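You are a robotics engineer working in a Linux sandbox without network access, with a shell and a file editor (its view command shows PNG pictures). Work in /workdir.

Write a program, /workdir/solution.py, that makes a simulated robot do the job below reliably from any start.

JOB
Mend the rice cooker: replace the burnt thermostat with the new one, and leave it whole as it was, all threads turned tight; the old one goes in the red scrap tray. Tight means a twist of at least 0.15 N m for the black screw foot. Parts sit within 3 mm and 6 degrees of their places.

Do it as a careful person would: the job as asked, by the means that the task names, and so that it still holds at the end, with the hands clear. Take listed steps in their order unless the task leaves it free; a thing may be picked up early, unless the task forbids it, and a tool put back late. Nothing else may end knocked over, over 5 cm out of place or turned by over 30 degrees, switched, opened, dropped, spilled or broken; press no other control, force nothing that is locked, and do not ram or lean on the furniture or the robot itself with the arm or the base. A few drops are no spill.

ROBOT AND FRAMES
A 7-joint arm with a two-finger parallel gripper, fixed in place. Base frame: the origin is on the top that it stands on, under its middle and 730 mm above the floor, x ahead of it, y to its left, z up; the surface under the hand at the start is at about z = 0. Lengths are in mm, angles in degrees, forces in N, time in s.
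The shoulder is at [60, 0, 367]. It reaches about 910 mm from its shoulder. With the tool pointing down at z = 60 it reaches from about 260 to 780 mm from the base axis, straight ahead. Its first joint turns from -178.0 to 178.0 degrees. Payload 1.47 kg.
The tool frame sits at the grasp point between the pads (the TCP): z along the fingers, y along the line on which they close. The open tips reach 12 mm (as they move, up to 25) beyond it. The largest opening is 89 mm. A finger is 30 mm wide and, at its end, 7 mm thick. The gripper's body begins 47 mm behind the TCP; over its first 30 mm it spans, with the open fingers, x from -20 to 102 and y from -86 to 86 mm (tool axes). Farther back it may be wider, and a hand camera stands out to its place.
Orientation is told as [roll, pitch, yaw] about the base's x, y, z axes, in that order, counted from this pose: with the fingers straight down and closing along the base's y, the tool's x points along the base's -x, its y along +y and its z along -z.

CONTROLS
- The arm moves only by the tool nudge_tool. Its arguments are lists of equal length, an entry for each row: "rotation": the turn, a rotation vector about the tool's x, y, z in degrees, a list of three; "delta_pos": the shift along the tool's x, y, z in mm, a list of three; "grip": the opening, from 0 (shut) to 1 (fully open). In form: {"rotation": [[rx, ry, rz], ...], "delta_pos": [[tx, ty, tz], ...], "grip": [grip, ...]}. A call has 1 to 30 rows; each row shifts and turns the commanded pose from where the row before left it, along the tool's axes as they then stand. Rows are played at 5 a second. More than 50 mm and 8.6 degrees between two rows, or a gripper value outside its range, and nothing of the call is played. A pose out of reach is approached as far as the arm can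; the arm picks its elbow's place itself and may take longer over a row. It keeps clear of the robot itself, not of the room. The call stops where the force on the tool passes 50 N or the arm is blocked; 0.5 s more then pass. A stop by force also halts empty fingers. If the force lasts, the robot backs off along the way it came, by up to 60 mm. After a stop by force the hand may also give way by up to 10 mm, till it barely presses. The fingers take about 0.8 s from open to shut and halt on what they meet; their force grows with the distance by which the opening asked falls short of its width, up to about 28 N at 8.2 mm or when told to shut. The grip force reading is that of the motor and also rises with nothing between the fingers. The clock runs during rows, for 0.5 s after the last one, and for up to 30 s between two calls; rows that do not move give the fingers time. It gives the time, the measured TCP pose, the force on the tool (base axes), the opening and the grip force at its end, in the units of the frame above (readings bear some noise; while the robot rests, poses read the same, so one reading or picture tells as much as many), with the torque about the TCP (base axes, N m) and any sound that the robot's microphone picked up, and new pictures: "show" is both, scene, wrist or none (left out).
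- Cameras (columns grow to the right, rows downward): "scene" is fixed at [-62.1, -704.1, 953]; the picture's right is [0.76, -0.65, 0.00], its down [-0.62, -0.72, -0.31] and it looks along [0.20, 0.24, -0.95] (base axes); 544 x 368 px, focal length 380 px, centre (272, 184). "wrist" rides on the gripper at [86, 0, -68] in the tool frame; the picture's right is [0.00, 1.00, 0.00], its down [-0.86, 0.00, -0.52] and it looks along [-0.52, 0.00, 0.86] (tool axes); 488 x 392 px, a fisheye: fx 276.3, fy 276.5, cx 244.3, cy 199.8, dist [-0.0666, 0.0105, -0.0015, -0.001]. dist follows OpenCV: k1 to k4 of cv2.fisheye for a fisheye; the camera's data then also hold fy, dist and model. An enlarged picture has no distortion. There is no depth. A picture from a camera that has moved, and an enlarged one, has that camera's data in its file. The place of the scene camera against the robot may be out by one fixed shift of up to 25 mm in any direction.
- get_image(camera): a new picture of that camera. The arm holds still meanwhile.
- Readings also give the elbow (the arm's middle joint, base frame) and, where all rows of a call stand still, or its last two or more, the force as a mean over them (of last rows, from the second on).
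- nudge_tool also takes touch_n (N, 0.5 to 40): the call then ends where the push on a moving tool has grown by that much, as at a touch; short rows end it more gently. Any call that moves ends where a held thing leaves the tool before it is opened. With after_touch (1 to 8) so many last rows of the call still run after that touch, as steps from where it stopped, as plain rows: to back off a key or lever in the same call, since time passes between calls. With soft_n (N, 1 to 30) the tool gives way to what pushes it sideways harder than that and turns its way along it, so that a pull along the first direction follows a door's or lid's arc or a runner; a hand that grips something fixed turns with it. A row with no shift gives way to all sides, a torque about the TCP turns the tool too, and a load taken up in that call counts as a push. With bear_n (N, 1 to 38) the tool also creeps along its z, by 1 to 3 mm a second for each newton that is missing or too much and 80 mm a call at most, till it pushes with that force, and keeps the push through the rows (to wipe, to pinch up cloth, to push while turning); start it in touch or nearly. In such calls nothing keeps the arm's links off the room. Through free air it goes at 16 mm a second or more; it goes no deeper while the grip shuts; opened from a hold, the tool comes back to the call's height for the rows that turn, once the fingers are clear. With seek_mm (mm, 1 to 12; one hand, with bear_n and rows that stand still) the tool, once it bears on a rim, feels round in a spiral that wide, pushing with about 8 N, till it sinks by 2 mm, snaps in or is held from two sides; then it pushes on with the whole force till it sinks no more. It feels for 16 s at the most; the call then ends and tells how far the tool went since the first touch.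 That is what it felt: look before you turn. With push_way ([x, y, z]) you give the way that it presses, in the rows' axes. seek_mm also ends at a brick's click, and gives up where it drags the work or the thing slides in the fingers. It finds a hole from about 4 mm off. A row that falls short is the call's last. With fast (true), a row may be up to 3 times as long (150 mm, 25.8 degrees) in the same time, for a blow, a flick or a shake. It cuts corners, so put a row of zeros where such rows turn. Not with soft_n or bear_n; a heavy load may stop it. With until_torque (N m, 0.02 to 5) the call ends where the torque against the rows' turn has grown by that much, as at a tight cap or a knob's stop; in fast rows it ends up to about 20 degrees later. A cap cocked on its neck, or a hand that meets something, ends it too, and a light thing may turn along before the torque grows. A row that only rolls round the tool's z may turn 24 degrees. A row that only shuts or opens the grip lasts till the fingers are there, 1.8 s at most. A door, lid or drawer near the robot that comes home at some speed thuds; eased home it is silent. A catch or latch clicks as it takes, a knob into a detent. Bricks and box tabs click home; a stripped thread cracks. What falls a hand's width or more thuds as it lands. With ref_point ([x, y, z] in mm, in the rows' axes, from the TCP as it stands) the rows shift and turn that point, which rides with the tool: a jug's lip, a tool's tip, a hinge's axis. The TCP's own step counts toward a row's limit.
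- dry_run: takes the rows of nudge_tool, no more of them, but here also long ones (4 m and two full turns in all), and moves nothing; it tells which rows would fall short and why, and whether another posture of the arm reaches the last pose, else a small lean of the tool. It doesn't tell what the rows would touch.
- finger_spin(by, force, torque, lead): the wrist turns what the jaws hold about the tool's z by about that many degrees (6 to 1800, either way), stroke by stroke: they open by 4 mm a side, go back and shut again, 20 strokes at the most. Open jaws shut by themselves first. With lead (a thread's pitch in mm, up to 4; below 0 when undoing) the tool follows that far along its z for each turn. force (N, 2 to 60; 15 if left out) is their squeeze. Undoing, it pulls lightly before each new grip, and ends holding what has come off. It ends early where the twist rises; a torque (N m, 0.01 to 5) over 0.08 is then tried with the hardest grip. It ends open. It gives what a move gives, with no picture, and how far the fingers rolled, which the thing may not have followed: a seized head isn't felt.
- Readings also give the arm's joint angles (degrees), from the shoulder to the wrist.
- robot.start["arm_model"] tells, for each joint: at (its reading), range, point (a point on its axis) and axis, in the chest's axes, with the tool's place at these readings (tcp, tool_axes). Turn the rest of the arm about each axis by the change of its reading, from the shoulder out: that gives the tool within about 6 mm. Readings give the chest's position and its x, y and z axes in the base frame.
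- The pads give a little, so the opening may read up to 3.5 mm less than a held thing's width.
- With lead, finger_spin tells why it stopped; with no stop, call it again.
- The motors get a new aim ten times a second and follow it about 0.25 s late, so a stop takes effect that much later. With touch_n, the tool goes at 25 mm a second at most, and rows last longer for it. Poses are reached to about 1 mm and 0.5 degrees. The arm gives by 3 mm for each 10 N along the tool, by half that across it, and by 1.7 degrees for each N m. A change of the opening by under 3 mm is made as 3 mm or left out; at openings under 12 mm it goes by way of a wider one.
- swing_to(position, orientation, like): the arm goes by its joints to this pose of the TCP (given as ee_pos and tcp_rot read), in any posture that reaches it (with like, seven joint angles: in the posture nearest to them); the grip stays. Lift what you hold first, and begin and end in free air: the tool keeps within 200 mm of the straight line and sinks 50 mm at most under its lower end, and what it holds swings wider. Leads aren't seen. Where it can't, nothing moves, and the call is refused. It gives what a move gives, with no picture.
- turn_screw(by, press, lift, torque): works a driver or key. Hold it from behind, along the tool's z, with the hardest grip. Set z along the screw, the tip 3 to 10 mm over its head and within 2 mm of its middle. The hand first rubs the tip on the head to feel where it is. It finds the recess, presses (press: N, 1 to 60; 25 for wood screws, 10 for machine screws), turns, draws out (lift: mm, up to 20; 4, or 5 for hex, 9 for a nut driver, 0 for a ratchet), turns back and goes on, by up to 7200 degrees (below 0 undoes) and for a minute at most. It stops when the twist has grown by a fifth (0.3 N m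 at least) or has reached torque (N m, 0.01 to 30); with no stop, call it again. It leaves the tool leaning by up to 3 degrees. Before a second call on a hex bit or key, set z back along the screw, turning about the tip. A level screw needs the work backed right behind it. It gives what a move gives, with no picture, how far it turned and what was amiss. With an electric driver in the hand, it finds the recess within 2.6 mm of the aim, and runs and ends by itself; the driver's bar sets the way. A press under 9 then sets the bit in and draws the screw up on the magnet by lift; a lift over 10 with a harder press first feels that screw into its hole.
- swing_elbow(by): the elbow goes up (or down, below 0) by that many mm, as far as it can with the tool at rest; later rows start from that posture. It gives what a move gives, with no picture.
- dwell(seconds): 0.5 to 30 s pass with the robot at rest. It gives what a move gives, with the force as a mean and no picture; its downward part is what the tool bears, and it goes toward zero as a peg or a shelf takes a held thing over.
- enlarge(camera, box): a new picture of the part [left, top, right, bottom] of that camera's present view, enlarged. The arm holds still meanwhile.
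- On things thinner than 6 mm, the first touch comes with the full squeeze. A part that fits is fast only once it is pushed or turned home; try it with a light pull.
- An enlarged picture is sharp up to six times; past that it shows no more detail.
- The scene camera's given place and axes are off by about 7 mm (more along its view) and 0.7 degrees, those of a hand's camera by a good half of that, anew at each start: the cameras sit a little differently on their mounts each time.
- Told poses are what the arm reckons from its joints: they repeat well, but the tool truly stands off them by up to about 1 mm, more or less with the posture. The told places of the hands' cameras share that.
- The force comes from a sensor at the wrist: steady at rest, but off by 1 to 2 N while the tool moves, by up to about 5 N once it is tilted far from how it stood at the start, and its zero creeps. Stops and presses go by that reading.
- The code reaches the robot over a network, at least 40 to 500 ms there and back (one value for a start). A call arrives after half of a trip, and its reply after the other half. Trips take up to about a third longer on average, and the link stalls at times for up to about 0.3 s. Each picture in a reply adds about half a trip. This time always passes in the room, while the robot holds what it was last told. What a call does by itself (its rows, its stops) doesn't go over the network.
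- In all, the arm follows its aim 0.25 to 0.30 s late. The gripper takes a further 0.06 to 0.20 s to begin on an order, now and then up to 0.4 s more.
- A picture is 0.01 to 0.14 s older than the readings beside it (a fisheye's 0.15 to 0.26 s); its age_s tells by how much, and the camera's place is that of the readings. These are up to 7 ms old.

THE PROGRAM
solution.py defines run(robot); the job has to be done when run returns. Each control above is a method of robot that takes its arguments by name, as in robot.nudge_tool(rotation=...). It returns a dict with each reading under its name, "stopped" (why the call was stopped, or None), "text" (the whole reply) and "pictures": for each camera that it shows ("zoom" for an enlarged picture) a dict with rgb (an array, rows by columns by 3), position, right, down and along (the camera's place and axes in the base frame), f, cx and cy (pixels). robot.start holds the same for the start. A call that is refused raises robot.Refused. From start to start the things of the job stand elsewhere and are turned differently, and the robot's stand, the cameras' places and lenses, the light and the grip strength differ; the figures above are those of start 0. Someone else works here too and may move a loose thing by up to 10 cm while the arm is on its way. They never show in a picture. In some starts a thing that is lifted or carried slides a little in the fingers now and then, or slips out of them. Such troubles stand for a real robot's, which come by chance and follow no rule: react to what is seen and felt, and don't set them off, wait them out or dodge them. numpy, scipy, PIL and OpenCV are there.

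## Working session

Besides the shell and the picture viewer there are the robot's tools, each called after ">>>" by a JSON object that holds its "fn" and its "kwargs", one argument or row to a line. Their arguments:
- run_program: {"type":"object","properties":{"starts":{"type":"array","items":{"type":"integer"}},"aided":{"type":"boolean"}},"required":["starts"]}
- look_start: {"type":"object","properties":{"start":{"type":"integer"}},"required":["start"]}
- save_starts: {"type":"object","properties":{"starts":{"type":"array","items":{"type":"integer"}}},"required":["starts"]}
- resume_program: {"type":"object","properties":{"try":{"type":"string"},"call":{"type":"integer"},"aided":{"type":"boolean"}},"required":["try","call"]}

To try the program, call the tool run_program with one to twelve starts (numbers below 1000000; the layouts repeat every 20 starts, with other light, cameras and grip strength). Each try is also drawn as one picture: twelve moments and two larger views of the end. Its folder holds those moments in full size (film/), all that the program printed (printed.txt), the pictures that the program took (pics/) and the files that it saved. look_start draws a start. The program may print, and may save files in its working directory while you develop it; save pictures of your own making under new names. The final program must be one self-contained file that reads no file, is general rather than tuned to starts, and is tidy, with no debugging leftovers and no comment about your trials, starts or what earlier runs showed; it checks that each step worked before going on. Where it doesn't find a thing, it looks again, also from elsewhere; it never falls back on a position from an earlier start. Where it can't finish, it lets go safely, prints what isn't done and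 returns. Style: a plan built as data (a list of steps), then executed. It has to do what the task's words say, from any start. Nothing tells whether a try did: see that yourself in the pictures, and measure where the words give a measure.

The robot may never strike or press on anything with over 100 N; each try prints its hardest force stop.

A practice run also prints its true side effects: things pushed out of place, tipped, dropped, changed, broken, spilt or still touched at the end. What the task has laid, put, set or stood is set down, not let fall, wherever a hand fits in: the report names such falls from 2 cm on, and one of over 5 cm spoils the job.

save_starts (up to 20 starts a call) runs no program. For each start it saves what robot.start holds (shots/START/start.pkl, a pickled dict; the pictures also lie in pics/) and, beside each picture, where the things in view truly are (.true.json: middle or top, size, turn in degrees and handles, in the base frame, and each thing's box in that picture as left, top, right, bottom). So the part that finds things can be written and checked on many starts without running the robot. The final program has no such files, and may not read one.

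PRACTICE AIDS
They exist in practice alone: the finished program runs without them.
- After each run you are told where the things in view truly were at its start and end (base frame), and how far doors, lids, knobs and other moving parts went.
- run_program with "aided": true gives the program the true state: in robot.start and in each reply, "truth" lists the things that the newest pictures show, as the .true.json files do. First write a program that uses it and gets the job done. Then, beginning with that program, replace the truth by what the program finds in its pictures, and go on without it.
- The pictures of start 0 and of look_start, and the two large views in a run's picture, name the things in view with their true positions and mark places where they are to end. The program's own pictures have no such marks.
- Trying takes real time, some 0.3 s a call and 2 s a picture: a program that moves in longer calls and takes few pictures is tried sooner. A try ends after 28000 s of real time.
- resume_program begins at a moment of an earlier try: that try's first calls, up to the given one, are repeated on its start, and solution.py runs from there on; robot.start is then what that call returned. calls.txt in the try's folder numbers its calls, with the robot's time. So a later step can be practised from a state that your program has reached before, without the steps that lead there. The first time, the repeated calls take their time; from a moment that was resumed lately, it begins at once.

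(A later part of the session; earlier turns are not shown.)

```bash
cd /workdir; cat src/25_shapes.py src/40_bench.py dev/debug.py dev/build.sh dev/lg.py dev/base.py
```

```text
# ---------------------------------------------------------------- the parts

SLIDING = np.array([3, 3, 0, 0, 0, 4])
LOOSE = np.array([1.5, 1.5, 3, 3, 3, 3])
IN_FINGERS = np.array([0.6, 0.6, 2, 0.7, 1.5, 2])

STUDS = [STUD_CIRCLE * heading(k)[:2] for k in (0, 120, 240)]
SLOTS = [oblong(34, 48, -1, 1, 23, 1, yaw, spacing=4.5) for yaw in range(0, 360, 15)]
KNOB = (0, 0, 20.5, 23, 37)
FEET = [(x, y, 13.2, 22, 39) for x, y in STUDS]
VENTS = Shape(SLOTS, drums=[KNOB] + [(x, y, 15.5, 22, 48) for x, y in STUDS])
CLOSED_SHELL = Shape(SLOTS + [ring(13.4, z, 1, stud, 24) for stud in STUDS for z in (23.3, 38.8)], drums=[KNOB] + FEET)
OPEN_COOKER = Shape([ring(86.1, -1, count=60), ring(83, -1, count=60)] + [ring(7, 20.2, 0, stud, 20) for stud in STUDS],
                    drums=[(x, y, 3, 20, 33) for x, y in STUDS])


@dataclass(frozen=True, eq=False)
class Kind:
    """A sort of part. Its frame lies in the middle of its underside."""
    shape: Shape
    radius: float
    height: float
    period: float = 0           # the turn after which it looks the same; 0 for a round one
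    redness: tuple = (-9, 9)    # bounds on how much redder than the table it is ...
    patches: tuple = ((0, 0, 0),)   # ... at these points
    width: float = 0            # across the fingers
    opening: float = 0
    grip_height: float = 0      # of the TCP
    entry: float = 0            # how far over its seat it first meets the cooker
    window: float = 180         # how far from the bridge's line the hand may face inside the cooker
    share: float = 0.5          # of its edges that a picture has to bear out


FOOT = Kind(Shape([ring(13.4, 0.4, 1), ring(13.4, 15.8), ring(10.5, 19)],
                  drums=[(0, 0, 13.2, 0, 15.8), (0, 0, 10.3, 0, 19)], flanks=[(13.4, 0, 16, 1)]),
            radius=14, height=19, width=27.5, opening=38, grip_height=27.5, entry=11)
SHELL = Kind(Shape(SLOTS + [ring(3.75, 23, 0, stud, 20) for stud in STUDS], drums=[KNOB]),
             radius=87, height=37, period=120, width=39.5, opening=56, grip_height=49, entry=13)
BRIDGE = Kind(Shape([oblong(-46, 46, -9, 9, 2), ring(3, 2, 0, (36, 0), 12), ring(3, 2, 0, (-36, 0), 12),
                     line((-32, -9, 9), (32, -9, 9)), line((-32, 9, 9), (32, 9, 9))],
                    boxes=[((-32, -9, 0), (32, -7, 9)), ((-32, 7, 0), (32, 9, 9))]),
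              radius=47, height=9, period=180, patches=((-20, 0, 2), (0, 0, 2), (20, 0, 2)),
              width=18.2, opening=32, grip_height=26, entry=8)
SPRING = Kind(Shape([ring(11.6, 0.5), ring(11.8, 10.6), ring(10.4, 10.9)],
                    drums=[(0, 0, 11.4, 0, 10.2)], flanks=[(11.8, 1, 10.5, 0)]),
              radius=12.5, height=12, width=25, opening=38, grip_height=26.5, entry=6, window=21)
TABS = [oblong(15.5, 19, -2.5, 2.5, 22, 0, yaw, spacing=1.7) for yaw in range(0, 360, 90)]
THERMOSTAT = Kind(Shape([ring(20, 20.8), ring(19, 22), ring(9, 22, count=24), ring(7.5, 27, count=24)] + TABS,
                        drums=[(0, 0, 19.8, 0, 20.8), (0, 0, 8.8, 22, 25.5)], flanks=[(20, 6, 21, 0)]),
                  radius=20, height=27, period=90, patches=tuple(at(13 * heading(k), 22) for k in range(0, 360, 30)),
                  width=39.8, opening=51, grip_height=34, entry=7, window=21)
BURNT_THERMOSTAT = replace(THERMOSTAT)
TRAY = Kind(Shape([line(a, b) for x, y, z in ((55, 42.5, 24), (55, 42.5, 1)) for a, b in
                   (((-45, -y, z), (45, -y, z)), ((-45, y, z), (45, y, z)),
                    ((-x, -32, z), (-x, 32, z)), ((x, -32, z), (x, 32, z)))],
                  boxes=[((-54.5, -42, 0), (54.5, 42, 23.5))]),
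            radius=66, height=25, period=180, redness=(0.5, 9),
            patches=tuple((x, y, 20) for x in (-45, 0, 45) for y in (-32, 32)), share=0.4)


class Part:
    """A thing, where it was last seen, and where it sits in the cooker's frame."""

    def __init__(self, kind, seat=None):
        self.kind, self.seat = kind, seat
        self.pose = self.spot = None

    @property
    def on_bench(self):
        return self.pose is not None and self.pose.place[2] < 30

    def columns(self):
        """Upright columns (x, y, radius, top) that cover it."""
        if self.kind is TRAY:
            rows = [(x, y, 2, 25) for x, y in oblong(-53.5, 53.5, -41, 41, 0, spacing=5)[:, :2]]
        elif self.kind is BRIDGE:
            rows = [(x, 0, 10, 9) for x in range(-40, 41, 10)]
        elif self.kind is SHELL:
            rows = [(0, 0, 87, 23), (0, 0, 20, 37)]
        else:
            rows = [(0, 0, self.kind.radius, self.kind.height)]
        return [(*self.pose.carry([x, y, 0])[:2], radius, self.pose.place[2] + top) for x, y, radius, top in rows]


# ---------------------------------------------------------------- the bench


class Bench:
    """A map of the bare table, and the columns that stand on it."""
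    STEP, HALF = 5.0, 1100.0

    def __init__(self):
        self.grid = plane((0, 0), self.HALF, self.STEP, 0)
        self.bare = np.zeros(self.grid.shape[:2], bool)
        self.depth = np.zeros(self.bare.shape)
        self.tint = 0.0

    def add(self, view):
        table, uv = bare_table(view), view.project(self.grid)
        if table.any():
            self.tint = redness(np.median(view.smooth[table > 0], axis=0))
        near = np.linalg.norm(self.grid - view.place, axis=-1) < 2 * view.place[2]
        self.open_up(near & view.sees(uv) & (sample(table, uv) > 0))

    def know(self, xy, radius):
        """Takes a known thing off the map; its columns stand for it from now on."""
        self.open_up(np.linalg.norm(self.grid - at(xy, 0), axis=-1) < radius)

    def open_up(self, cells):
        self.bare |= cells
        bare = ndimage.binary_closing(self.bare) & (np.abs(self.grid).max(-1) > STAND_HALF_WIDTH)
        self.depth = self.STEP * (ndimage.distance_transform_edt(bare) - ndimage.distance_transform_edt(~bare))

    def room(self, points):
        """The distance from anything unknown; below zero inside it."""
        cells = (np.asarray(points)[..., :2] + self.HALF) / self.STEP
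        return ndimage.map_coordinates(self.depth, np.moveaxis(cells, -1, 0), order=1, mode="nearest")


def redness(colour):
    return np.log((colour[..., 0] + 3) / (colour[..., 2] + 3))


def gap_to(points, columns):
    """The distance of each point from the nearest of the columns."""
    x, y, radius, top = np.array(columns).T
    aside = np.hypot(points[..., None, 0] - x, points[..., None, 1] - y) - radius
    above = points[..., None, 2] - top
    outside = np.hypot(np.maximum(aside, 0), np.maximum(above, 0))
    return (outside + np.minimum(np.maximum(aside, above), 0)).min(-1)


# ======== development instrumentation (not part of the final program)
import pickle as _pk, time as _tm, traceback as _tb
_LOG = open("log.txt", "w")
_FITS = []
_J = {}
def _log(*a):
    print(*a, file=_LOG, flush=True)
def _f(a, n=1):
    return "[" + " ".join(f"{x:.{n}f}" for x in np.ravel(a)) + "]"
def _P(p):
    return "None" if p is None else f"{_f(p.place,2)} yaw {p.yaw:.1f} lean {p.lean:.1f}"
_KN = {FOOT: "foot", SHELL: "shell", BRIDGE: "bridge", SPRING: "spring", THERMOSTAT: "new", BURNT_THERMOSTAT: "burnt", TRAY: "tray"}
_TN = {"foot": "screw foot", "shell": "base shell", "bridge": "bridge", "spring": "spring", "new": "new thermo", "burnt": "burnt thermo", "tray": "scrap tray"}
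def _truth(kn, near):
    ts = [t for t in _J.get("truth", []) if _TN[kn] in t["name"]]
    if not ts:
        return ""
    t = min(ts, key=lambda t: apart(t.get("centre", t.get("top")), near))
    return f"TRUE {t.get('centre', t.get('top'))} z0 {t.get('foot_top_z',[0])[0]} yaw {t['yaw']} tilt {t.get('tilt')}"
class _Rob:
    def __init__(s, r):
        s.r, s.start, s.Refused, s.n = r, r.start, r.Refused, 0
    def __getattr__(s, name):
        def call(**k):
            o = getattr(s.r, name)(**k)
            s.n += 1
            if "truth" in o:
                _J["truth"] = o["truth"]
            if "ee_pos" in o:
                extra = " ".join(l for l in o["text"].splitlines() if l.startswith("heard") or "out of reach" in l)
                j = o["joint angles"]
                _log(f"   #{s.n} {name[:5]} n{len(k.get('grip', []))} t{o['t']:.0f} p{_f(o['ee_pos'])} r{_f(o['tcp_rot'])} F{_f(o.get('mean force', o['ft_force']))} Tz{o['wrist_torque'][2]} w{o['grip_width']} g{o['gripper_force']} j3 {j[2]:.0f} j7 {j[6]:.0f}",
                     {a: b for a, b in k.items() if a not in ("rotation", "delta_pos", "grip")} or "", (o["stopped"] or "")[:60], extra[:150])
            else:
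                _log(f"   #{s.n} {name} {k.get('box','')}")
            _J["n"] = s.n
            return o
        return call
_view0 = Arm.view
def _view(self, picture):
    v = _view0(self, picture)
    v.n, v.tool, v.width, v.truth = _J.get("n", 0), self.tool, self.now["grip_width"], _J.get("truth")
    return v
Arm.view = _view
_m0 = Job.matches
def _m(self, kind, pose, share, view):
    ok = _m0(self, kind, pose, share, view)
    c = np.median(sample(view.smooth, view.project(pose.carry(kind.patches))), axis=0)
    import sys
    who = sys._getframe(1).f_code.co_name
    _log(f"  SEE {who} {_KN[kind]} #{view.n} share {share:.2f} red {redness(c) - self.bench.tint:.2f} {'ok' if ok else 'NO'} {_P(pose)}", _truth(_KN[kind], pose.place))
    _FITS.append(dict(who=who, kind=_KN[kind], n=view.n, place=pose.place, axes=pose.axes, share=share, ok=ok, width=view.width, mount=self.arm.mount, truth=view.truth, cooker=(self.cooker.place, self.cooker.axes)))
    return ok
Job.matches = _m
def _wrap(name, after=None):
    f0 = getattr(Job, name)
    def f(self, *a, **k):
        nm = [n for n, p in self.parts.items() if any(p is x for x in a)]
        if after is None:
            _log(f" > {name} {nm}")
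        before = self.hold
        r = f0(self, *a, **k)
        if after:
            after(self, r, before, *a)
        return r
    setattr(Job, name, f)
for _n in ("survey", "take_off", "scrap", "put_in", "clip_on", "screw_on", "recover", "hunt", "pick", "park", "insert", "tighten", "release"):
    _wrap(_n)
_fit0 = fit
def fit(*a, **k):
    r = _fit0(*a, **k)
    _J.setdefault("fits", []).append((r, a[2][0]))
    del _J["fits"][:-12]
    return r
def _ch(self, r, before):
    v = _J["fits"][-1][1]
    pose = self.arm.tool @ self.hold
    kn = _KN[self.carried.kind]
    share = max(x[1] for x, w in _J["fits"] if w is v)
    d = before.inverse() @ self.hold
    _log(f"  HOLD {kn} #{v.n} share {share:.2f} hold {_f(self.hold.place,2)} change {_f(self.hold.place - before.place,2)} rot {_f(Rotation.from_matrix(self.hold.axes @ before.axes.T).as_rotvec(degrees=True))} world {_P(pose)}", _truth(kn, pose.place))
    _FITS.append(dict(who="hold", kind=kn, n=v.n, place=pose.place, axes=pose.axes, share=share, ok=True, width=v.width, mount=self.arm.mount, truth=v.truth, before=(before.place, before.axes), tool=(self.arm.tool.place, self.arm.tool.axes)))
_wrap("check_hold", _ch)
_wrap("over_cooker", lambda self, r, b, *a: _log(f"  COOKER {_P(self.cooker)} shares {[round(x[1], 2) for x, w in _J['fits'][-2:]]}"))
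_wrap("free_spot", lambda self, r, b, *a: _log(f"  SPOT {_KN[a[0].kind]} {_f(r)}"))
_wrap("seated", lambda self, r, b, *a: _log(f"  SEATED {r} {_P(self.seat(a[0]).inverse() @ a[0].pose) if a[0].pose else ''}"))
_print0 = print
def _pr(*a, **k):
    _print0(*a, **k)
    if "file" not in k:
        _print0("!!", *a, file=_LOG, flush=True)
print = _pr
_run0 = run
def run(robot):
    t0 = _tm.process_time()
    try:
        _run0(_Rob(robot))
    except Exception:
        print(_tb.format_exc()[-900:])
    print("cpu", round(_tm.process_time() - t0))
    _pk.dump(_FITS, open("fits.pkl", "wb"))
#!/bin/bash
cd /workdir
cat src/*.py "$@" > solution.py
python -c "import ast;ast.parse(open('solution.py').read())" && wc -l solution.py
import sys,re
f,pat,b,a=sys.argv[1],sys.argv[2],int(sys.argv[3]),int(sys.argv[4]); k=int(sys.argv[5]) if len(sys.argv)>5 else 0
L=open(f'/workdir/runs/{f}/log.txt').read().split('\n')
idx=[i for i,l in enumerate(L) if re.search(pat,l)]
i=idx[k]
for l in L[max(0,i-b):i+a+1]:
    l=l.replace('stopped in row','STOP').replace('the force on the tool changed by as much as','touch').replace("{'touch_n': 3.0}",'T').replace(' nudge ',' ')
    print(re.sub(r' +',' ',l)[:190])
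import pickle,sys,json,glob
from PIL import Image
for f in sorted(glob.glob('/workdir/src/*.py')):
    exec(compile(open(f).read(),f,'exec'))
np.set_printoptions(precision=2,suppress=True,linewidth=160)
def loadpic(path):
    d=json.load(open(path.replace('.png','.json'))); d['rgb']=np.array(Image.open(path).convert('RGB')); return d
def save(a,name='/tmp/m.png'):
    Image.fromarray(np.clip(a,0,255).astype(np.uint8)).save(name)
def tile(ims,cols):
    h=max(i.shape[0] for i in ims); w=max(i.shape[1] for i in ims)
    M=np.zeros((h*((len(ims)+cols-1)//cols),w*cols,3))
    for k,i in enumerate(ims):
        M[k//cols*h:k//cols*h+i.shape[0],k%cols*w:k%cols*w+i.shape[1]]=i if i.ndim==3 else i[...,None]
    return M
def handof(n):
    R=Rotation.from_euler("xyz", n["tcp_rot"], degrees=True).as_matrix() @ attitude(180)
    return [np.array(n['ee_pos'])+corners(*b)@R.T for b in hand_boxes(n['grip_width'])]
SV=[0,1,2,3,8,11,12,13,14,15,17,18]
def survey(s): return pickle.load(open(f'/workdir/runs/011_start{s}/survey.pkl','rb'))
def draw(view,shape,pose,scale=1,img=None,col=(255,0,0)):
    img=cv2.resize(view.rgb,None,fx=scale,fy=scale,interpolation=cv2.INTER_CUBIC) if img is None else img
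    rows=shape.seen_from(pose.inverse().carry(view.place)); uv,n=trace(rows,pose,view)
    ok=view.sees(uv)
    for p,q,o,s in zip(uv,n,ok,rows[:,6]):
        p=(p+0.5)*scale-0.5
        cv2.circle(img,(int(round(p[0]*16)),int(round(p[1]*16))),18,col if o else (0,90,255),-1,cv2.LINE_AA,4)
    return img
M0=np.array([-3.64,-0.68,0.96,-0.32,-0.3,-0.01]); C0=np.array([217.84,-381.18])
def _he():
    st=pickle.load(open('/workdir/shots/0/start.pkl','rb')); w=st['pictures']['wrist']
    T=Pose(st['ee_pos'],Rotation.from_euler("xyz", st["tcp_rot"], degrees=True).as_matrix() @ attitude(180))
    return T.inverse()@Pose(w['position'],np.array([w['right'],w['down'],w['along']]).T)
HE=_he()
def toolof(w): return Pose(w['position'],np.array([w['right'],w['down'],w['along']]).T)@HE.inverse()
def pv(name,width=88,mount=M0):
    r,n=name.split('/'); d=loadpic(glob.glob(f'/workdir/runs/{r}_start0/pics/{n}_*.png')[0]); T=toolof(d)
    v=View(d,mount,[T.carry(corners(*b)) for b in hand_boxes(width)]); v.tool=T; return v
def hit(v,uv,z):
    r=least_squares(lambda x:v.project(at(x,z))-uv,v.place[:2]+v.axes[:2,2]*100); return r.x
def calib(s):
    import os
    fn=f'/tmp/cal{s}.pkl'
    saved,start=survey(s)
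    vs=[View(saved[i][0],hand=handof(saved[i][1])) for i in (1,3,5,6,7,8)]
    if not os.path.exists(fn):
        T=[t for t in saved[0][1]['truth'] if 'shell' in t['name']][0]
        p0=upright(T['centre'],89,T['yaw']+90)
        out=[max((fit(CLOSED_SHELL,p0.moved([dx,dy,0]),[v],[5,5,5,0,0,3]) for dx in (-8,-4,0,4,8) for dy in (-8,-4,0,4,8)),key=lambda r:r[1]) for v in vs]
        def res(x):
            r=[]
            for v,(p,q) in zip(vs,out):
                v.remount(np.zeros(6)); a=v.project(p.carry(CLOSED_SHELL.edges[::9,:3]))
                v.remount(x[:6]); b=v.project(upright(x[6:8],89,x[8]).carry(CLOSED_SHELL.edges[::9,:3]))
                r.append((a-b).ravel())
            return np.concatenate(r+[x[:6]/MOUNT_PLAY*3])
        x=least_squares(res,[0]*6+[*p0.place[:2],p0.yaw]).x; res(x)
        mount=x[:6].copy()
        p,q=fit(CLOSED_SHELL,upright(x[6:8],89,x[8]),vs,[5,5,0,0,0,3],mount=mount,reaches=(2,1,.6,.6))
        pickle.dump((mount,p.place,p.yaw),open(fn,'wb'))
    mount,place,yaw=pickle.load(open(fn,'rb'))
    for v in vs: v.remount(mount)
    return saved,start,vs,mount,upright(place,89,yaw)
def refine(rings,drums,cases,iters=4,extra=[]):
    # rings: (r,z,sign,centres)
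    r0=np.array([r[:2] for r in rings],float); cur=r0.copy()
    for it in range(iters):
        groups=[np.vstack([ring(r,z,g[2],c) for c in g[3]]) for (r,z),g in zip(cur,rings)]
        shape=Shape(groups+extra,drums=drums); data=[]
        for k,(vs,p,fr) in enumerate(cases):
            if any(fr): p,sh=fit(shape,p,vs,fr,reaches=(1.5,1,.6)); cases[k]=(vs,p,fr)
            for v in vs:
                for i,g in enumerate(rings):
                    for c in g[3]:
                        pts,found,n,w=nearest_edges(Shape([ring(*cur[i],g[2],c)],drums=drums),p,v,1 if it<2 else 0.5)
                        if len(w): data.append((v,p,pts,found,n,w,i,np.array(c)))
        def res(x):
            x=x.reshape(-1,2); out=[]
            for v,p,pts,found,n,w,i,c in data:
                q=pts.copy(); q[:,:2]=c+(q[:,:2]-c)*x[i,0]/cur[i,0]; q[:,2]=x[i,1]
                out.append(((v.project(p.carry(q))-found)*n).sum(1)/v.pixels_per_mm(p.place)/0.2*np.sqrt(w))
            return np.concatenate(out+[(x-r0).ravel()/0.5])
        cur=least_squares(res,cur.ravel(),loss='cauchy').x.reshape(-1,2)
    print(np.round(cur,2).tolist(),[round(float(np.mean(np.concatenate([d[5] for d in data if d[6]==i]))),2) for i in range(len(rings))])
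    for c in cases[:12]: print('   ',c[1].place,round(c[1].yaw,1))
```

View /workdir/start0/pics/000_scene.png

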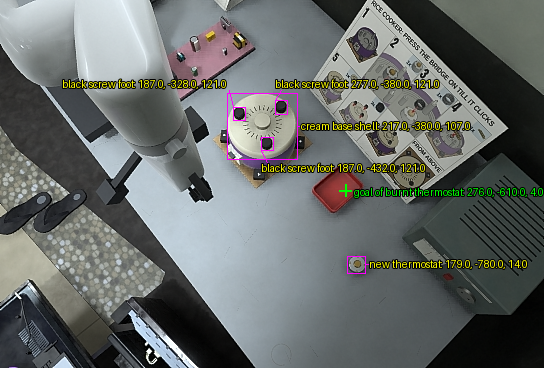

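```bash
cd /workdir; for s in 0 2 11 15; do echo == $s; cat runs/012_start$s/printed.txt | cut -c1-150; done; ls runs/012_start2 runs/012_start2/film
```

```text
== 0
take_off foot 1: the fingers didn't close on it
take_off foot 2: the fingers didn't close on it
take_off foot 3: the fingers didn't close on it
take_off shell: it meets nothing to stand on
  setting it down: it meets nothing to stand on
put_in new thermostat: it slipped out of the fingers
put_in new thermostat: it meets no seat
put_in new thermostat: it meets no seat
put_in new thermostat: it meets no seat
put_in new thermostat: it meets no seat
put_in new thermostat: it meets no seat
put_in new thermostat: it meets no seat
Not done: put_in new thermostat; put_in spring; clip_on bridge; put_in shell; screw_on foot 1; screw_on foot 2; screw_on foot 3; scrap burnt thermosta
cpu 19
== 2
take_off foot 2: the fingers didn't close on it
take_off foot 3: the fingers didn't close on it
put_in shell: it meets no seat
  setting it down: it meets nothing to stand on
The rice cooker is mended.
cpu 17
== 11
take_off foot 1: the fingers didn't close on it
take_off foot 2: it slipped out of the fingers
take_off foot 3: the fingers didn't close on it
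put_in shell: it meets no seat
The rice cooker is mended.
cpu 17
== 15
take_off foot 1: the fingers didn't close on it
take_off foot 2: the fingers didn't close on it
take_off foot 3: the fingers didn't close on it
take_off shell: it meets nothing to stand on
put_in new thermostat: it meets no seat
screw_on foot 2: the fingers didn't close on it
screw_on foot 3: it can't be made out from close by
screw_on foot 3: it is nowhere to be seen
screw_on foot 3: the fingers didn't close on it
screw_on foot 3: it is nowhere to be seen
screw_on foot 3: it is nowhere to be seen
screw_on foot 3: it is nowhere to be seen
screw_on foot 3: it is nowhere to be seen
Not done: screw_on foot 3; scrap burnt thermostat
cpu 90
runs/012_start2:
calls.txt
film
film.png
fits.pkl
log.txt
pics
printed.txt
solution.py

runs/012_start2/film:
00_0s.png
01_41s.png
02_86s.png
03_123s.png
04_174s.png
05_275s.png
06_379s.png
07_584s.png
08_684s.png
09_798s.png
10_984s.png
11_1140s.png
```

```bash
cd /workdir; python dev/lg.py 012_start2 '> take_off' 0 75 0
```

```text
 > take_off ['foot 1']
 #23 n6 t32 p[327.1 -231.5 190.1] r[-0.1 0.2 29.2] F[0.5 -0.2 -0.4] Tz0.0 w88.8 g0.0 j3 -1 j7 110 
 #24 enlarge [145, 0, 465, 319]
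 COOKER [266.87 -229.53 89.00] yaw -0.7 lean 0.0 shares [1.0, 0.25]
 #25 enlarge [204, 164, 302, 262]
 SEE in_cooker foot #25 share 0.88 red 0.04 ok [326.76 -230.55 112.41] yaw -0.7 lean 0.0 TRUE [327.0, -230.0, 121.0] z0 112.0 yaw -90.0 tilt 0
 > pick ['foot 1']
 #26 n1 t34 p[327.1 -231.5 190.2] r[-0.1 0.2 29.2] F[0.0 0.0 0.0] Tz0.01 w37.7 g0.0 j3 -1 j7 110 
 #27 n5 t35 p[327.1 -231.6 190.1] r[-0.2 0.2 -3.8] F[0.0 0.0 0.1] Tz0.01 w37.7 g0.0 j3 2 j7 143 
 #28 n3 t36 p[327.3 -230.8 158.7] r[-0.1 0.2 -3.6] F[0.1 0.0 0.1] Tz0.0 w37.7 g0.1 j3 2 j7 143 
 #29 n2 t38 p[326.1 -230.6 158.6] r[0.2 -0.4 -4.1] F[0.0 0.0 0.2] Tz0.0 w37.7 g0.0 j3 2 j7 142 
 #30 n2 t38 p[327.0 -230.7 158.6] r[-0.2 0.2 -3.6] F[-0.1 -0.1 0.2] Tz0.0 w37.7 g0.0 j3 2 j7 143 
 #31 n5 t40 p[327.1 -230.6 140.1] r[-0.2 0.2 -3.6] F[-0.1 0.0 0.1] Tz0.01 w37.7 g0.0 j3 2 j7 143 T 
 #32 n1 t41 p[327.2 -230.1 140.2] r[-0.1 0.2 -3.6] F[0.1 1.2 0.7] Tz-0.06 w28.1 g27.9 j3 2 j7 143 
 #33 n12 t44 p[326.9 -230.7 140.8] r[0.0 0.1 -77.4] F[0.0 0.6 0.2] Tz0.0 w28.1 g28.0 j3 -1 j7 -144 
 #34 n2 t45 p[326.9 -230.7 140.8] r[0.1 0.1 -77.5] F[-0.5 0.2 0.2] Tz0.01 w28.1 g27.8 j3 -1 j7 -144 
 #35 n3 t46 p[326.9 -230.7 140.8] r[0.0 0.1 -77.5] F[1.1 -1.5 -5.6] Tz-0.02 w28.1 g27.8 j3 -1 j7 -144 
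 #36 n1 t47 p[326.9 -230.7 140.8] r[0.0 0.1 -77.5] F[-1.5 0.2 -0.5] Tz-0.01 w28.1 g27.9 j3 -1 j7 -144 
 #37 n1 t48 p[327.1 -230.7 140.8] r[-0.2 -0.3 -77.5] F[-0.3 0.0 0.1] Tz-0.01 w38.1 g0.1 j3 -1 j7 -142 
 #38 n12 t52 p[326.7 -230.5 140.9] r[0.1 0.1 -2.8] F[0.0 0.1 0.1] Tz0.0 w38.1 g0.0 j3 -6 j7 142 
 #39 n1 t53 p[327.2 -230.4 141.2] r[0.1 0.1 -2.7] F[0.1 1.1 0.5] Tz0.02 w26.6 g28.2 j3 -6 j7 142 
 #40 n12 t56 p[326.9 -230.4 142.1] r[0.0 0.0 -78.2] F[-0.5 0.7 0.8] Tz0.0 w26.6 g27.5 j3 -8 j7 -143 
 #41 n2 t57 p[326.9 -230.4 142.1] r[0.0 0.0 -78.2] F[0.1 0.3 0.2] Tz0.02 w26.6 g27.7 j3 -8 j7 -143 
 #42 n3 t58 p[326.9 -230.4 142.1] r[0.0 -0.1 -78.2] F[1.6 -1.3 -5.7] Tz-0.03 w26.6 g27.6 j3 -8 j7 -143 
 #43 n1 t59 p[326.9 -230.4 142.1] r[0.0 -0.1 -78.2] F[0.1 -0.1 -3.4] Tz0.0 w26.6 g27.9 j3 -8 j7 -143 
 #44 n1 t60 p[326.9 -230.6 143.2] r[0.0 -0.1 -78.2] F[-0.1 0.1 -0.8] Tz0.0 w37.7 g0.0 j3 -8 j7 -142 
 #45 n12 t63 p[327.4 -230.8 142.4] r[-0.1 0.0 -3.5] F[-0.2 0.0 0.2] Tz0.0 w37.7 g0.1 j3 -11 j7 143 
 #46 n1 t64 p[327.4 -230.4 142.4] r[0.0 0.0 -3.5] F[0.1 1.1 0.5] Tz0.02 w27.8 g28.2 j3 -11 j7 143 
 #47 n12 t67 p[326.9 -230.8 143.5] r[-0.2 -0.2 -77.8] F[0.6 0.0 -1.4] Tz0.03 w27.8 g27.9 j3 -13 j7 -142 
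 #48 n2 t68 p[326.9 -230.8 143.5] r[-0.2 -0.2 -77.9] F[0.6 0.0 -1.2] Tz0.03 w27.8 g28.1 j3 -13 j7 -142 
 #49 n3 t70 p[326.9 -230.8 143.5] r[-0.2 -0.3 -77.9] F[2.6 -1.6 -6.5] Tz0.03 w27.8 g28.1 j3 -13 j7 -142 
 #50 n1 t70 p[326.9 -230.8 143.5] r[-0.2 -0.2 -77.9] F[0.5 -0.2 -1.6] Tz0.03 w27.8 g27.6 j3 -13 j7 -142 
 #51 n1 t71 p[327.1 -230.8 144.5] r[-0.1 -0.3 -77.9] F[0.1 0.0 -0.7] Tz0.0 w38.5 g0.0 j3 -13 j7 -142 
 #52 n12 t74 p[327.2 -230.8 144.6] r[-0.1 0.3 -3.2] F[-0.1 0.1 0.2] Tz0.0 w38.5 g0.1 j3 -14 j7 143 
 #53 n1 t76 p[327.2 -230.3 144.6] r[0.0 0.3 -3.1] F[0.0 1.2 0.6] Tz0.01 w28.1 g28.0 j3 -14 j7 143 
 #54 n12 t79 p[327.2 -230.3 145.3] r[-0.1 0.0 -77.0] F[-0.2 0.4 0.3] Tz-0.01 w28.1 g28.5 j3 -16 j7 -143 
 #55 n2 t80 p[327.2 -230.3 145.3] r[-0.1 0.0 -77.1] F[-0.2 0.0 0.0] Tz0.03 w28.1 g28.5 j3 -16 j7 -143 
 #56 n3 t81 p[327.2 -230.3 145.3] r[-0.1 0.0 -77.1] F[2.6 -2.2 -7.8] Tz0.02 w28.1 g27.9 j3 -16 j7 -143 
 #57 n1 t82 p[327.2 -230.3 145.3] r[-0.1 0.0 -77.1] F[1.5 -1.4 -6.0] Tz0.01 w28.1 g28.0 j3 -16 j7 -143 
 #58 n1 t83 p[327.3 -230.4 145.4] r[-0.1 0.0 -77.1] F[-0.1 0.2 0.1] Tz0.0 w38.1 g0.1 j3 -16 j7 -143 
 #59 n12 t86 p[326.9 -230.7 147.0] r[-0.1 0.2 -3.5] F[0.1 0.2 0.2] Tz0.0 w38.1 g0.1 j3 -15 j7 143 
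 #60 n1 t87 p[327.0 -230.2 147.0] r[-0.1 0.2 -3.6] F[0.3 1.2 0.6] Tz-0.03 w26.6 g27.1 j3 -15 j7 143 
 #61 n12 t90 p[327.0 -230.3 147.9] r[0.0 -0.1 -77.2] F[0.2 0.5 0.4] Tz-0.01 w26.6 g27.1 j3 -19 j7 -143 
 #62 n2 t91 p[327.0 -230.3 147.9] r[0.0 -0.1 -77.3] F[0.1 0.3 0.4] Tz0.03 w26.6 g27.6 j3 -19 j7 -143 
 #63 n3 t92 p[327.0 -230.3 147.9] r[0.0 -0.1 -77.3] F[1.8 -1.1 -5.6] Tz0.02 w26.6 g27.8 j3 -19 j7 -143 
 #64 n1 t93 p[327.0 -230.3 147.9] r[0.0 -0.1 -77.3] F[1.1 -0.7 -6.1] Tz0.02 w26.6 g27.7 j3 -19 j7 -143 
 #65 n1 t95 p[327.0 -230.3 147.9] r[0.0 -0.1 -77.3] F[-0.2 0.3 0.1] Tz0.0 w37.7 g0.0 j3 -19 j7 -143 
 #66 n12 t98 p[326.8 -230.9 149.6] r[0.1 0.1 -3.2] F[0.1 0.2 0.2] Tz-0.01 w37.7 g0.1 j3 -15 j7 143 
 #67 n1 t99 p[326.9 -230.3 149.9] r[0.1 0.2 -2.6] F[-0.1 1.3 0.8] Tz0.01 w27.8 g28.1 j3 -15 j7 142 
 #68 n12 t102 p[326.8 -230.3 151.0] r[0.0 -0.1 -77.3] F[0.3 1.0 0.2] Tz-0.02 w26.6 g27.4 j3 -21 j7 -142 
 #69 n2 t103 p[326.8 -230.3 151.0] r[0.0 -0.1 -77.5] F[0.1 0.5 0.2] Tz0.01 w26.6 g27.6 j3 -21 j7 -142 
 #70 n3 t104 p[326.8 -230.3 151.0] r[0.0 -0.1 -77.5] F[2.0 -1.3 -5.6] Tz-0.03 w26.6 g27.7 j3 -21 j7 -142 
 #71 n1 t105 p[326.8 -230.4 151.0] r[0.0 -0.1 -77.5] F[1.5 -1.0 -6.1] Tz-0.01 w26.6 g27.7 j3 -21 j7 -142 
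 #72 n1 t107 p[326.9 -230.4 151.0] r[0.0 -0.1 -77.5] F[-0.2 0.2 0.3] Tz0.0 w37.7 g0.1 j3 -21 j7 -142 
 #73 n12 t110 p[326.9 -230.9 152.9] r[0.0 0.1 -3.2] F[-0.1 0.1 0.2] Tz0.0 w37.7 g0.1 j3 -14 j7 143 
 #74 n1 t111 p[326.8 -230.5 152.9] r[0.1 0.2 -3.1] F[0.1 1.5 0.6] Tz0.02 w26.6 g27.7 j3 -14 j7 143 
 #75 n12 t114 p[326.8 -230.0 153.8] r[0.0 0.1 -76.8] F[1.6 2.4 -0.7] Tz-0.03 w26.6 g28.0 j3 -23 j7 -143 
 #76 n2 t115 p[326.9 -230.0 153.8] r[-0.3 0.2 -76.7] F[1.8 2.2 -0.7] Tz0.01 w26.6 g28.0 j3 -23 j7 -143 
 #77 n3 t116 p[326.9 -230.0 153.9] r[-0.3 0.2 -76.7] F[4.0 0.8 -6.1] Tz-0.01 w26.6 g28.1 j3 -23 j7 -143 
 #78 n1 t117 p[326.9 -230.0 153.9] r[-0.3 0.2 -76.7] F[4.1 0.8 -6.1] Tz0.0 w26.6 g28.1 j3 -23 j7 -143 
 #79 n1 t118 p[326.9 -230.0 153.8] r[-0.3 0.2 -76.5] F[-0.0 0.2 0.2] Tz-0.01 w37.7 g0.0 j3 -23 j7 -143 
 #80 n12 t122 p[326.8 -231.0 156.4] r[0.0 0.1 -3.1] F[-0.1 0.0 0.1] Tz0.0 w37.7 g0.1 j3 -14 j7 143 
 #81 n1 t123 p[327.0 -230.5 156.5] r[0.2 0.1 -3.0] F[0.2 1.7 0.9] Tz0.02 w26.6 g27.7 j3 -14 j7 143 
 #82 n12 t126 p[326.9 -230.6 157.5] r[-0.2 0.0 -77.1] F[0.1 -0.1 0.2] Tz-0.01 w26.6 g27.5 j3 -25 j7 -142 
 #83 n2 t127 p[326.9 -230.6 157.3] r[-0.3 0.0 -77.2] F[0.0 -0.0 0.2] Tz0.0 w26.6 g27.0 j3 -25 j7 -141 
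 #84 n3 t128 p[327.0 -230.5 159.8] r[-0.3 0.0 -77.2] F[-0.1 0.1 0.0] Tz0.0 w26.6 g27.1 j3 -25 j7 -141 
 #85 n4 t129 p[327.1 -230.6 176.7] r[-0.2 0.0 -77.2] F[-0.1 0.1 -0.1] Tz-0.01 w26.6 g27.2 j3 -24 j7 -140 
 > park []
 SPOT shell [116.9 -429.5]
 SPOT foot [266.9 -429.5]
 #86 n1 t130 p[327.2 -230.6 182.8] r[-0.3 0.0 -77.2] F[-0.1 0.0 -0.1] Tz-0.01 w26.6 g27.5 j3 -24 j7 -139 
 #87 n20 t135 p[266.0 -429.4 183.6] r[0.5 0.0 127.2] F[-0.1 0.1 0.0] Tz-0.01 w26.6 g26.7 j3 -37 j7 -22 
 #88 n5 t136 p[266.2 -429.1 66.3] r[0.4 0.0 127.1] F[0.1 -0.4 -0.4] Tz0.0 w26.6 g27.0 j3 -25 j7 -32 
 #89 enlarge [196, 221, 309, 334]
 HOLD foot #89 share 0.88 hold [0.31 0.01 39.18] change [-0.00 0.01 11.39] rot [-0.0 0.5 0.0] world [266.16 -429.52 27.12] yaw 130.0 lean 0.6 TRUE [266.0, -429.0, 36.0] z0 27.0 yaw -120.0 ti
 #90 n2 t138 p[266.2 -429.2 66.4] r[0.4 0.0 127.1] F[-0.1 0.0 0.1] Tz-0.01 w26.6 g27.1 j3 -25 j7 -32 
```

```bash
cd /workdir; sed -n 30,48p runs/012_start2/calls.txt | cut -c1-260; python dev/lg.py 012_start2 '> take_off' -75 135 0
```

```text
30 38.5 s nudge_tool
31 40.1 s nudge_tool
32 41.3 s nudge_tool
33 44.3 s nudge_tool
34 45.3 s nudge_tool
35 46.5 s nudge_tool
36 47.3 s nudge_tool
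37 48.5 s nudge_tool
38 51.5 s nudge_tool
39 52.8 s nudge_tool
40 55.8 s nudge_tool
41 56.8 s nudge_tool
42 58.0 s nudge_tool
43 58.8 s nudge_tool
44 59.8 s nudge_tool
45 62.9 s nudge_tool
46 64.1 s nudge_tool
47 67.2 s nudge_tool
48 68.4 s nudge_tool
 #90 n2 t138 p[266.2 -429.2 66.4] r[0.4 0.0 127.1] F[-0.1 0.0 0.1] Tz-0.01 w26.6 g27.1 j3 -25 j7 -32 
 #91 n4 t139 p[266.3 -429.6 46.9] r[0.4 0.0 127.1] F[0.0 -0.1 0.1] Tz-0.01 w26.6 g27.0 j3 -23 j7 -34 T 
 #92 n9 t141 p[266.5 -429.1 39.2] r[0.4 0.0 127.1] F[0.1 0.0 0.7] Tz0.0 w26.6 g27.1 j3 -22 j7 -34 T STOP 8: the force on the tool changed by as much a 
 #93 n3 t143 p[266.4 -429.2 39.2] r[0.3 0.0 127.1] F[-0.3 0.7 2.6] Tz0.01 w26.6 g27.7 j3 -22 j7 -34 
 > release []
 #94 n1 t143 p[266.4 -429.1 39.2] r[0.4 0.0 127.1] F[0.1 -0.1 0.7] Tz0.0 w26.6 g27.2 j3 -22 j7 -34 
 #95 n1 t144 p[266.4 -429.1 39.1] r[0.4 0.0 127.1] F[-0.1 -0.0 0.5] Tz0.0 w38.5 g0.0 j3 -22 j7 -34 
 > take_off ['foot 2']
 #96 n4 t146 p[265.4 -429.3 190.3] r[0.0 0.1 127.1] F[0.1 0.1 0.4] Tz0.0 w38.5 g0.1 j3 -37 j7 -22 
 #97 n9 t148 p[237.4 -177.7 190.1] r[0.0 0.2 169.1] F[-0.2 0.5 0.3] Tz0.0 w38.5 g0.0 j3 -26 j7 -20 
 #98 enlarge [175, 0, 481, 305]
 COOKER [266.24 -230.66 89.00] yaw -0.7 lean 0.0 shares [1.0, 0.26]
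 #99 enlarge [202, 164, 301, 262]
 SEE in_cooker foot #99 share 0.89 red 0.13 ok [237.23 -178.22 112.46] yaw -0.7 lean 0.0 TRUE [237.0, -178.0, 121.0] z0 112.0 yaw -90.0 tilt 0
 > pick ['foot 2']
 #100 n1 t149 p[237.5 -177.9 190.2] r[0.0 0.2 169.0] F[-0.1 -0.1 0.3] Tz-0.01 w38.5 g0.0 j3 -26 j7 -20 
 #101 n23 t155 p[237.4 -177.8 190.2] r[0.3 0.0 -8.4] F[-0.1 0.0 0.2] Tz-0.01 w38.5 g0.0 j3 13 j7 136 
 #102 n3 t156 p[237.4 -177.3 159.3] r[0.3 0.0 -8.3] F[0.1 0.0 0.4] Tz0.0 w38.5 g0.0 j3 14 j7 136 
 #103 n2 t157 p[236.9 -178.0 158.2] r[-0.2 0.1 -8.3] F[0.0 -0.1 0.3] Tz0.0 w38.5 g0.1 j3 14 j7 136 
 #104 n5 t158 p[237.4 -178.6 139.8] r[-0.2 0.1 -8.3] F[0.1 -0.1 0.2] Tz0.01 w38.5 g0.2 j3 15 j7 136 T 
 #105 n1 t160 p[237.4 -178.3 139.8] r[-0.1 0.1 -8.3] F[0.3 0.8 0.7] Tz-0.01 w27.8 g27.3 j3 15 j7 136 
 #106 n12 t163 p[237.1 -178.7 140.8] r[0.0 -0.4 -88.6] F[1.5 -1.1 -4.6] Tz0.02 w27.8 g27.9 j3 -42 j7 -115 
 #107 n2 t164 p[237.1 -178.7 140.8] r[0.1 -0.4 -88.8] F[0.6 -0.6 -3.2] Tz0.02 w27.8 g28.2 j3 -42 j7 -114 
 #108 n3 t165 p[237.0 -178.7 140.9] r[0.2 -0.4 -88.9] F[2.5 -2.5 -9.6] Tz-0.02 w27.8 g28.0 j3 -42 j7 -114 
 #109 n1 t166 p[237.0 -178.7 140.8] r[0.3 -0.4 -88.9] F[0.0 -0.8 -3.0] Tz-0.01 w27.8 g28.2 j3 -42 j7 -114 
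 #110 n1 t167 p[237.1 -178.5 141.7] r[-0.2 -0.2 -88.9] F[-0.0 -0.2 -0.9] Tz0.0 w37.7 g0.1 j3 -42 j7 -114 
 #111 n11 t170 p[237.0 -178.5 141.2] r[0.1 -0.1 13.6] F[0.0 -0.1 0.1] Tz0.0 w37.7 g0.0 j3 10 j7 116 
 #112 n1 t171 p[237.0 -178.3 141.1] r[0.1 0.0 13.7] F[-0.1 0.8 0.8] Tz-0.01 w28.1 g27.6 j3 10 j7 116 
 #113 n11 t174 p[237.0 -178.1 141.9] r[0.0 -0.2 -86.8] F[0.2 -1.5 -4.0] Tz-0.02 w28.1 g27.7 j3 -43 j7 -116 
 #114 n2 t175 p[237.0 -178.1 142.0] r[0.0 -0.2 -87.0] F[0.2 -0.5 -1.9] Tz0.03 w28.1 g27.9 j3 -43 j7 -116 
 #115 n3 t176 p[237.0 -178.1 142.0] r[0.0 -0.2 -87.0] F[-2.3 -0.8 -4.1] Tz0.02 w28.1 g28.0 j3 -43 j7 -116 
 #116 n1 t177 p[237.0 -178.1 142.0] r[0.0 -0.2 -87.0] F[-2.4 0.7 -0.4] Tz-0.02 w28.1 g28.0 j3 -43 j7 -116 
 #117 n1 t178 p[237.5 -179.0 142.5] r[0.0 -0.2 -86.9] F[-0.2 -0.1 -0.9] Tz0.0 w38.1 g0.1 j3 -43 j7 -116 
 #118 n11 t181 p[237.0 -179.0 142.5] r[-0.1 0.1 13.7] F[0.0 -0.2 0.3] Tz0.0 w38.1 g0.1 j3 10 j7 116 
 #119 n1 t182 p[236.8 -178.1 142.5] r[0.0 0.1 13.8] F[-0.1 1.3 0.5] Tz0.02 w27.4 g27.4 j3 10 j7 116 
 #120 n11 t185 p[237.1 -177.9 143.1] r[0.1 -0.1 -86.9] F[0.3 -1.2 -1.2] Tz0.0 w27.4 g28.5 j3 -44 j7 -116 
 #121 n2 t186 p[237.1 -177.9 143.1] r[0.1 -0.1 -87.0] F[0.2 -0.4 -0.3] Tz0.01 w26.6 g27.5 j3 -44 j7 -116 
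 #122 n3 t188 p[237.1 -177.9 143.1] r[0.0 -0.1 -87.0] F[-1.4 -1.6 -5.3] Tz0.0 w26.6 g28.2 j3 -44 j7 -116 
 #123 n1 t188 p[237.1 -178.0 143.1] r[0.1 0.0 -87.0] F[-4.5 0.5 0.0] Tz0.02 w26.6 g27.7 j3 -44 j7 -116 
 #124 n1 t190 p[237.2 -178.1 143.2] r[0.1 -0.1 -87.0] F[-0.8 0.3 -0.3] Tz0.0 w38.1 g0.1 j3 -44 j7 -116 
 #125 n11 t193 p[237.2 -178.3 144.0] r[-0.1 0.0 14.0] F[-0.2 -0.1 0.0] Tz0.0 w38.1 g0.1 j3 10 j7 116 
 #126 n1 t194 p[237.1 -178.3 144.0] r[0.0 0.1 14.1] F[0.1 0.0 0.5] Tz-0.01 w26.6 g28.1 j3 10 j7 116 
 #127 n11 t198 p[236.8 -178.0 144.8] r[0.1 -0.1 -86.9] F[0.4 -0.3 0.1] Tz0.01 w26.3 g27.8 j3 -43 j7 -116 
 #128 n2 t198 p[236.8 -178.0 144.8] r[0.1 -0.1 -86.9] F[0.3 -0.4 0.0] Tz0.02 w26.3 g27.4 j3 -43 j7 -116 
 #129 n3 t200 p[236.8 -177.9 144.8] r[0.1 -0.2 -87.0] F[3.2 -2.9 -9.8] Tz-0.02 w26.3 g28.1 j3 -43 j7 -116 
 #130 n1 t200 p[236.8 -177.9 144.8] r[0.0 -0.1 -87.0] F[-1.7 -1.1 -5.4] Tz-0.02 w26.3 g28.4 j3 -43 j7 -116 
 #131 n1 t203 p[236.9 -177.8 143.8] r[0.0 -0.1 -86.9] F[-0.2 0.1 -0.2] Tz0.0 w38.1 g0.1 j3 -44 j7 -116 
 #132 n11 t206 p[236.8 -178.5 146.1] r[-0.2 0.1 14.2] F[0.0 -0.2 0.1] Tz0.0 w38.1 g0.0 j3 10 j7 116 
 #133 n1 t207 p[237.1 -178.1 145.8] r[0.0 0.1 14.1] F[0.1 1.4 0.3] Tz-0.01 w27.8 g27.0 j3 10 j7 116 
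 #134 n11 t210 p[236.7 -178.3 146.5] r[0.2 -0.3 -87.0] F[0.2 0.1 -1.8] Tz-0.02 w27.8 g28.1 j3 -43 j7 -116 
 #135 n2 t211 p[236.7 -178.3 146.5] r[0.3 -0.3 -87.1] F[0.4 -0.4 -2.0] Tz-0.02 w27.8 g27.4 j3 -43 j7 -116 
 #136 n3 t212 p[236.7 -178.2 146.5] r[0.4 -0.4 -87.0] F[2.7 -2.4 -8.5] Tz0.0 w27.8 g27.9 j3 -43 j7 -116 
 #137 n1 t213 p[236.7 -178.2 146.5] r[0.4 -0.4 -87.1] F[1.2 -1.5 -5.5] Tz-0.01 w27.8 g27.7 j3 -43 j7 -116 
 #138 n1 t215 p[236.8 -178.3 146.5] r[0.3 -0.3 -87.1] F[-0.1 -0.0 -0.0] Tz0.0 w37.7 g0.0 j3 -43 j7 -116 
 #139 n11 t218 p[237.0 -178.6 148.0] r[0.0 -0.1 14.1] F[0.2 -0.1 0.0] Tz0.0 w37.7 g0.1 j3 11 j7 115 
 #140 n1 t219 p[236.8 -178.3 148.0] r[0.1 0.0 14.2] F[0.2 0.7 0.5] Tz0.0 w28.1 g27.7 j3 10 j7 115 
 #141 n11 t222 p[236.8 -178.3 148.9] r[0.1 0.1 -87.1] F[-2.3 -0.4 -0.2] Tz-0.01 w28.1 g27.8 j3 -43 j7 -116 
 #142 n2 t223 p[236.8 -178.3 148.9] r[0.1 0.1 -87.1] F[-2.6 -0.1 0.1] Tz0.02 w28.1 g27.9 j3 -43 j7 -116 
 #143 n3 t224 p[236.7 -178.2 148.9] r[0.1 0.0 -87.2] F[2.2 -2.3 -7.4] Tz0.03 w28.1 g27.7 j3 -43 j7 -116 
 #144 n1 t225 p[236.7 -178.2 148.9] r[0.1 0.0 -87.2] F[2.1 -2.3 -7.3] Tz0.02 w28.1 g28.2 j3 -43 j7 -116 
 #145 n1 t226 p[236.9 -178.3 148.9] r[0.1 0.0 -87.2] F[0.0 -0.1 -0.0] Tz0.0 w38.1 g0.0 j3 -43 j7 -116 
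```

```bash
cd /workdir; grep -l finger_spin runs/*/calls.txt; grep -B1 -A1 finger_spin runs/00*/calls.txt | head -40; for f in $(grep -l finger_spin runs/*/solution.py); do echo $f; grep -n finger_spin $f; done; grep -i -h "roll\|stroke" runs/00[2-9]*/printed.txt | cut -c1-330 | head -20
```

```text
runs/004_start0/calls.txt
runs/010_start0/calls.txt
runs/004_start0/calls.txt-5 7.0 s nudge_tool
runs/004_start0/calls.txt:6 80.4 s finger_spin
runs/004_start0/calls.txt-7 80.5 s enlarge
runs/004_start0/calls.txt:8 154.6 s finger_spin
runs/004_start0/calls.txt-9 156.4 s nudge_tool
--
runs/004_start0/calls.txt-20 170.0 s nudge_tool
runs/004_start0/calls.txt:21 172.5 s finger_spin
runs/004_start0/calls.txt-22 172.7 s enlarge
--
runs/004_start0/calls.txt-34 187.3 s nudge_tool
runs/004_start0/calls.txt:35 189.7 s finger_spin
runs/004_start0/calls.txt-36 189.9 s enlarge
runs/004_start0/solution.py
68:        o=a.call('finger_spin',by=-1800,force=20,lead=-[1.0,1.5,2.0][i])
71:            o=a.call('finger_spin',by=-1800,force=20,lead=-[1.0,1.5,2.0][i])
runs/010_start0/solution.py
98:    o=a.call('finger_spin',by=360,force=20,torque=0.25,lead=1.0); print(o['text'][-300:]); print(o.keys()); print(fy())
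      | fingers rolled: -1031.0
      | strokes: 7
      | fingers rolled: -910.0
      | strokes: 6
      | fingers rolled: 0.0
      | strokes: 0
      | fingers rolled: 0.0
      | strokes: 0
```

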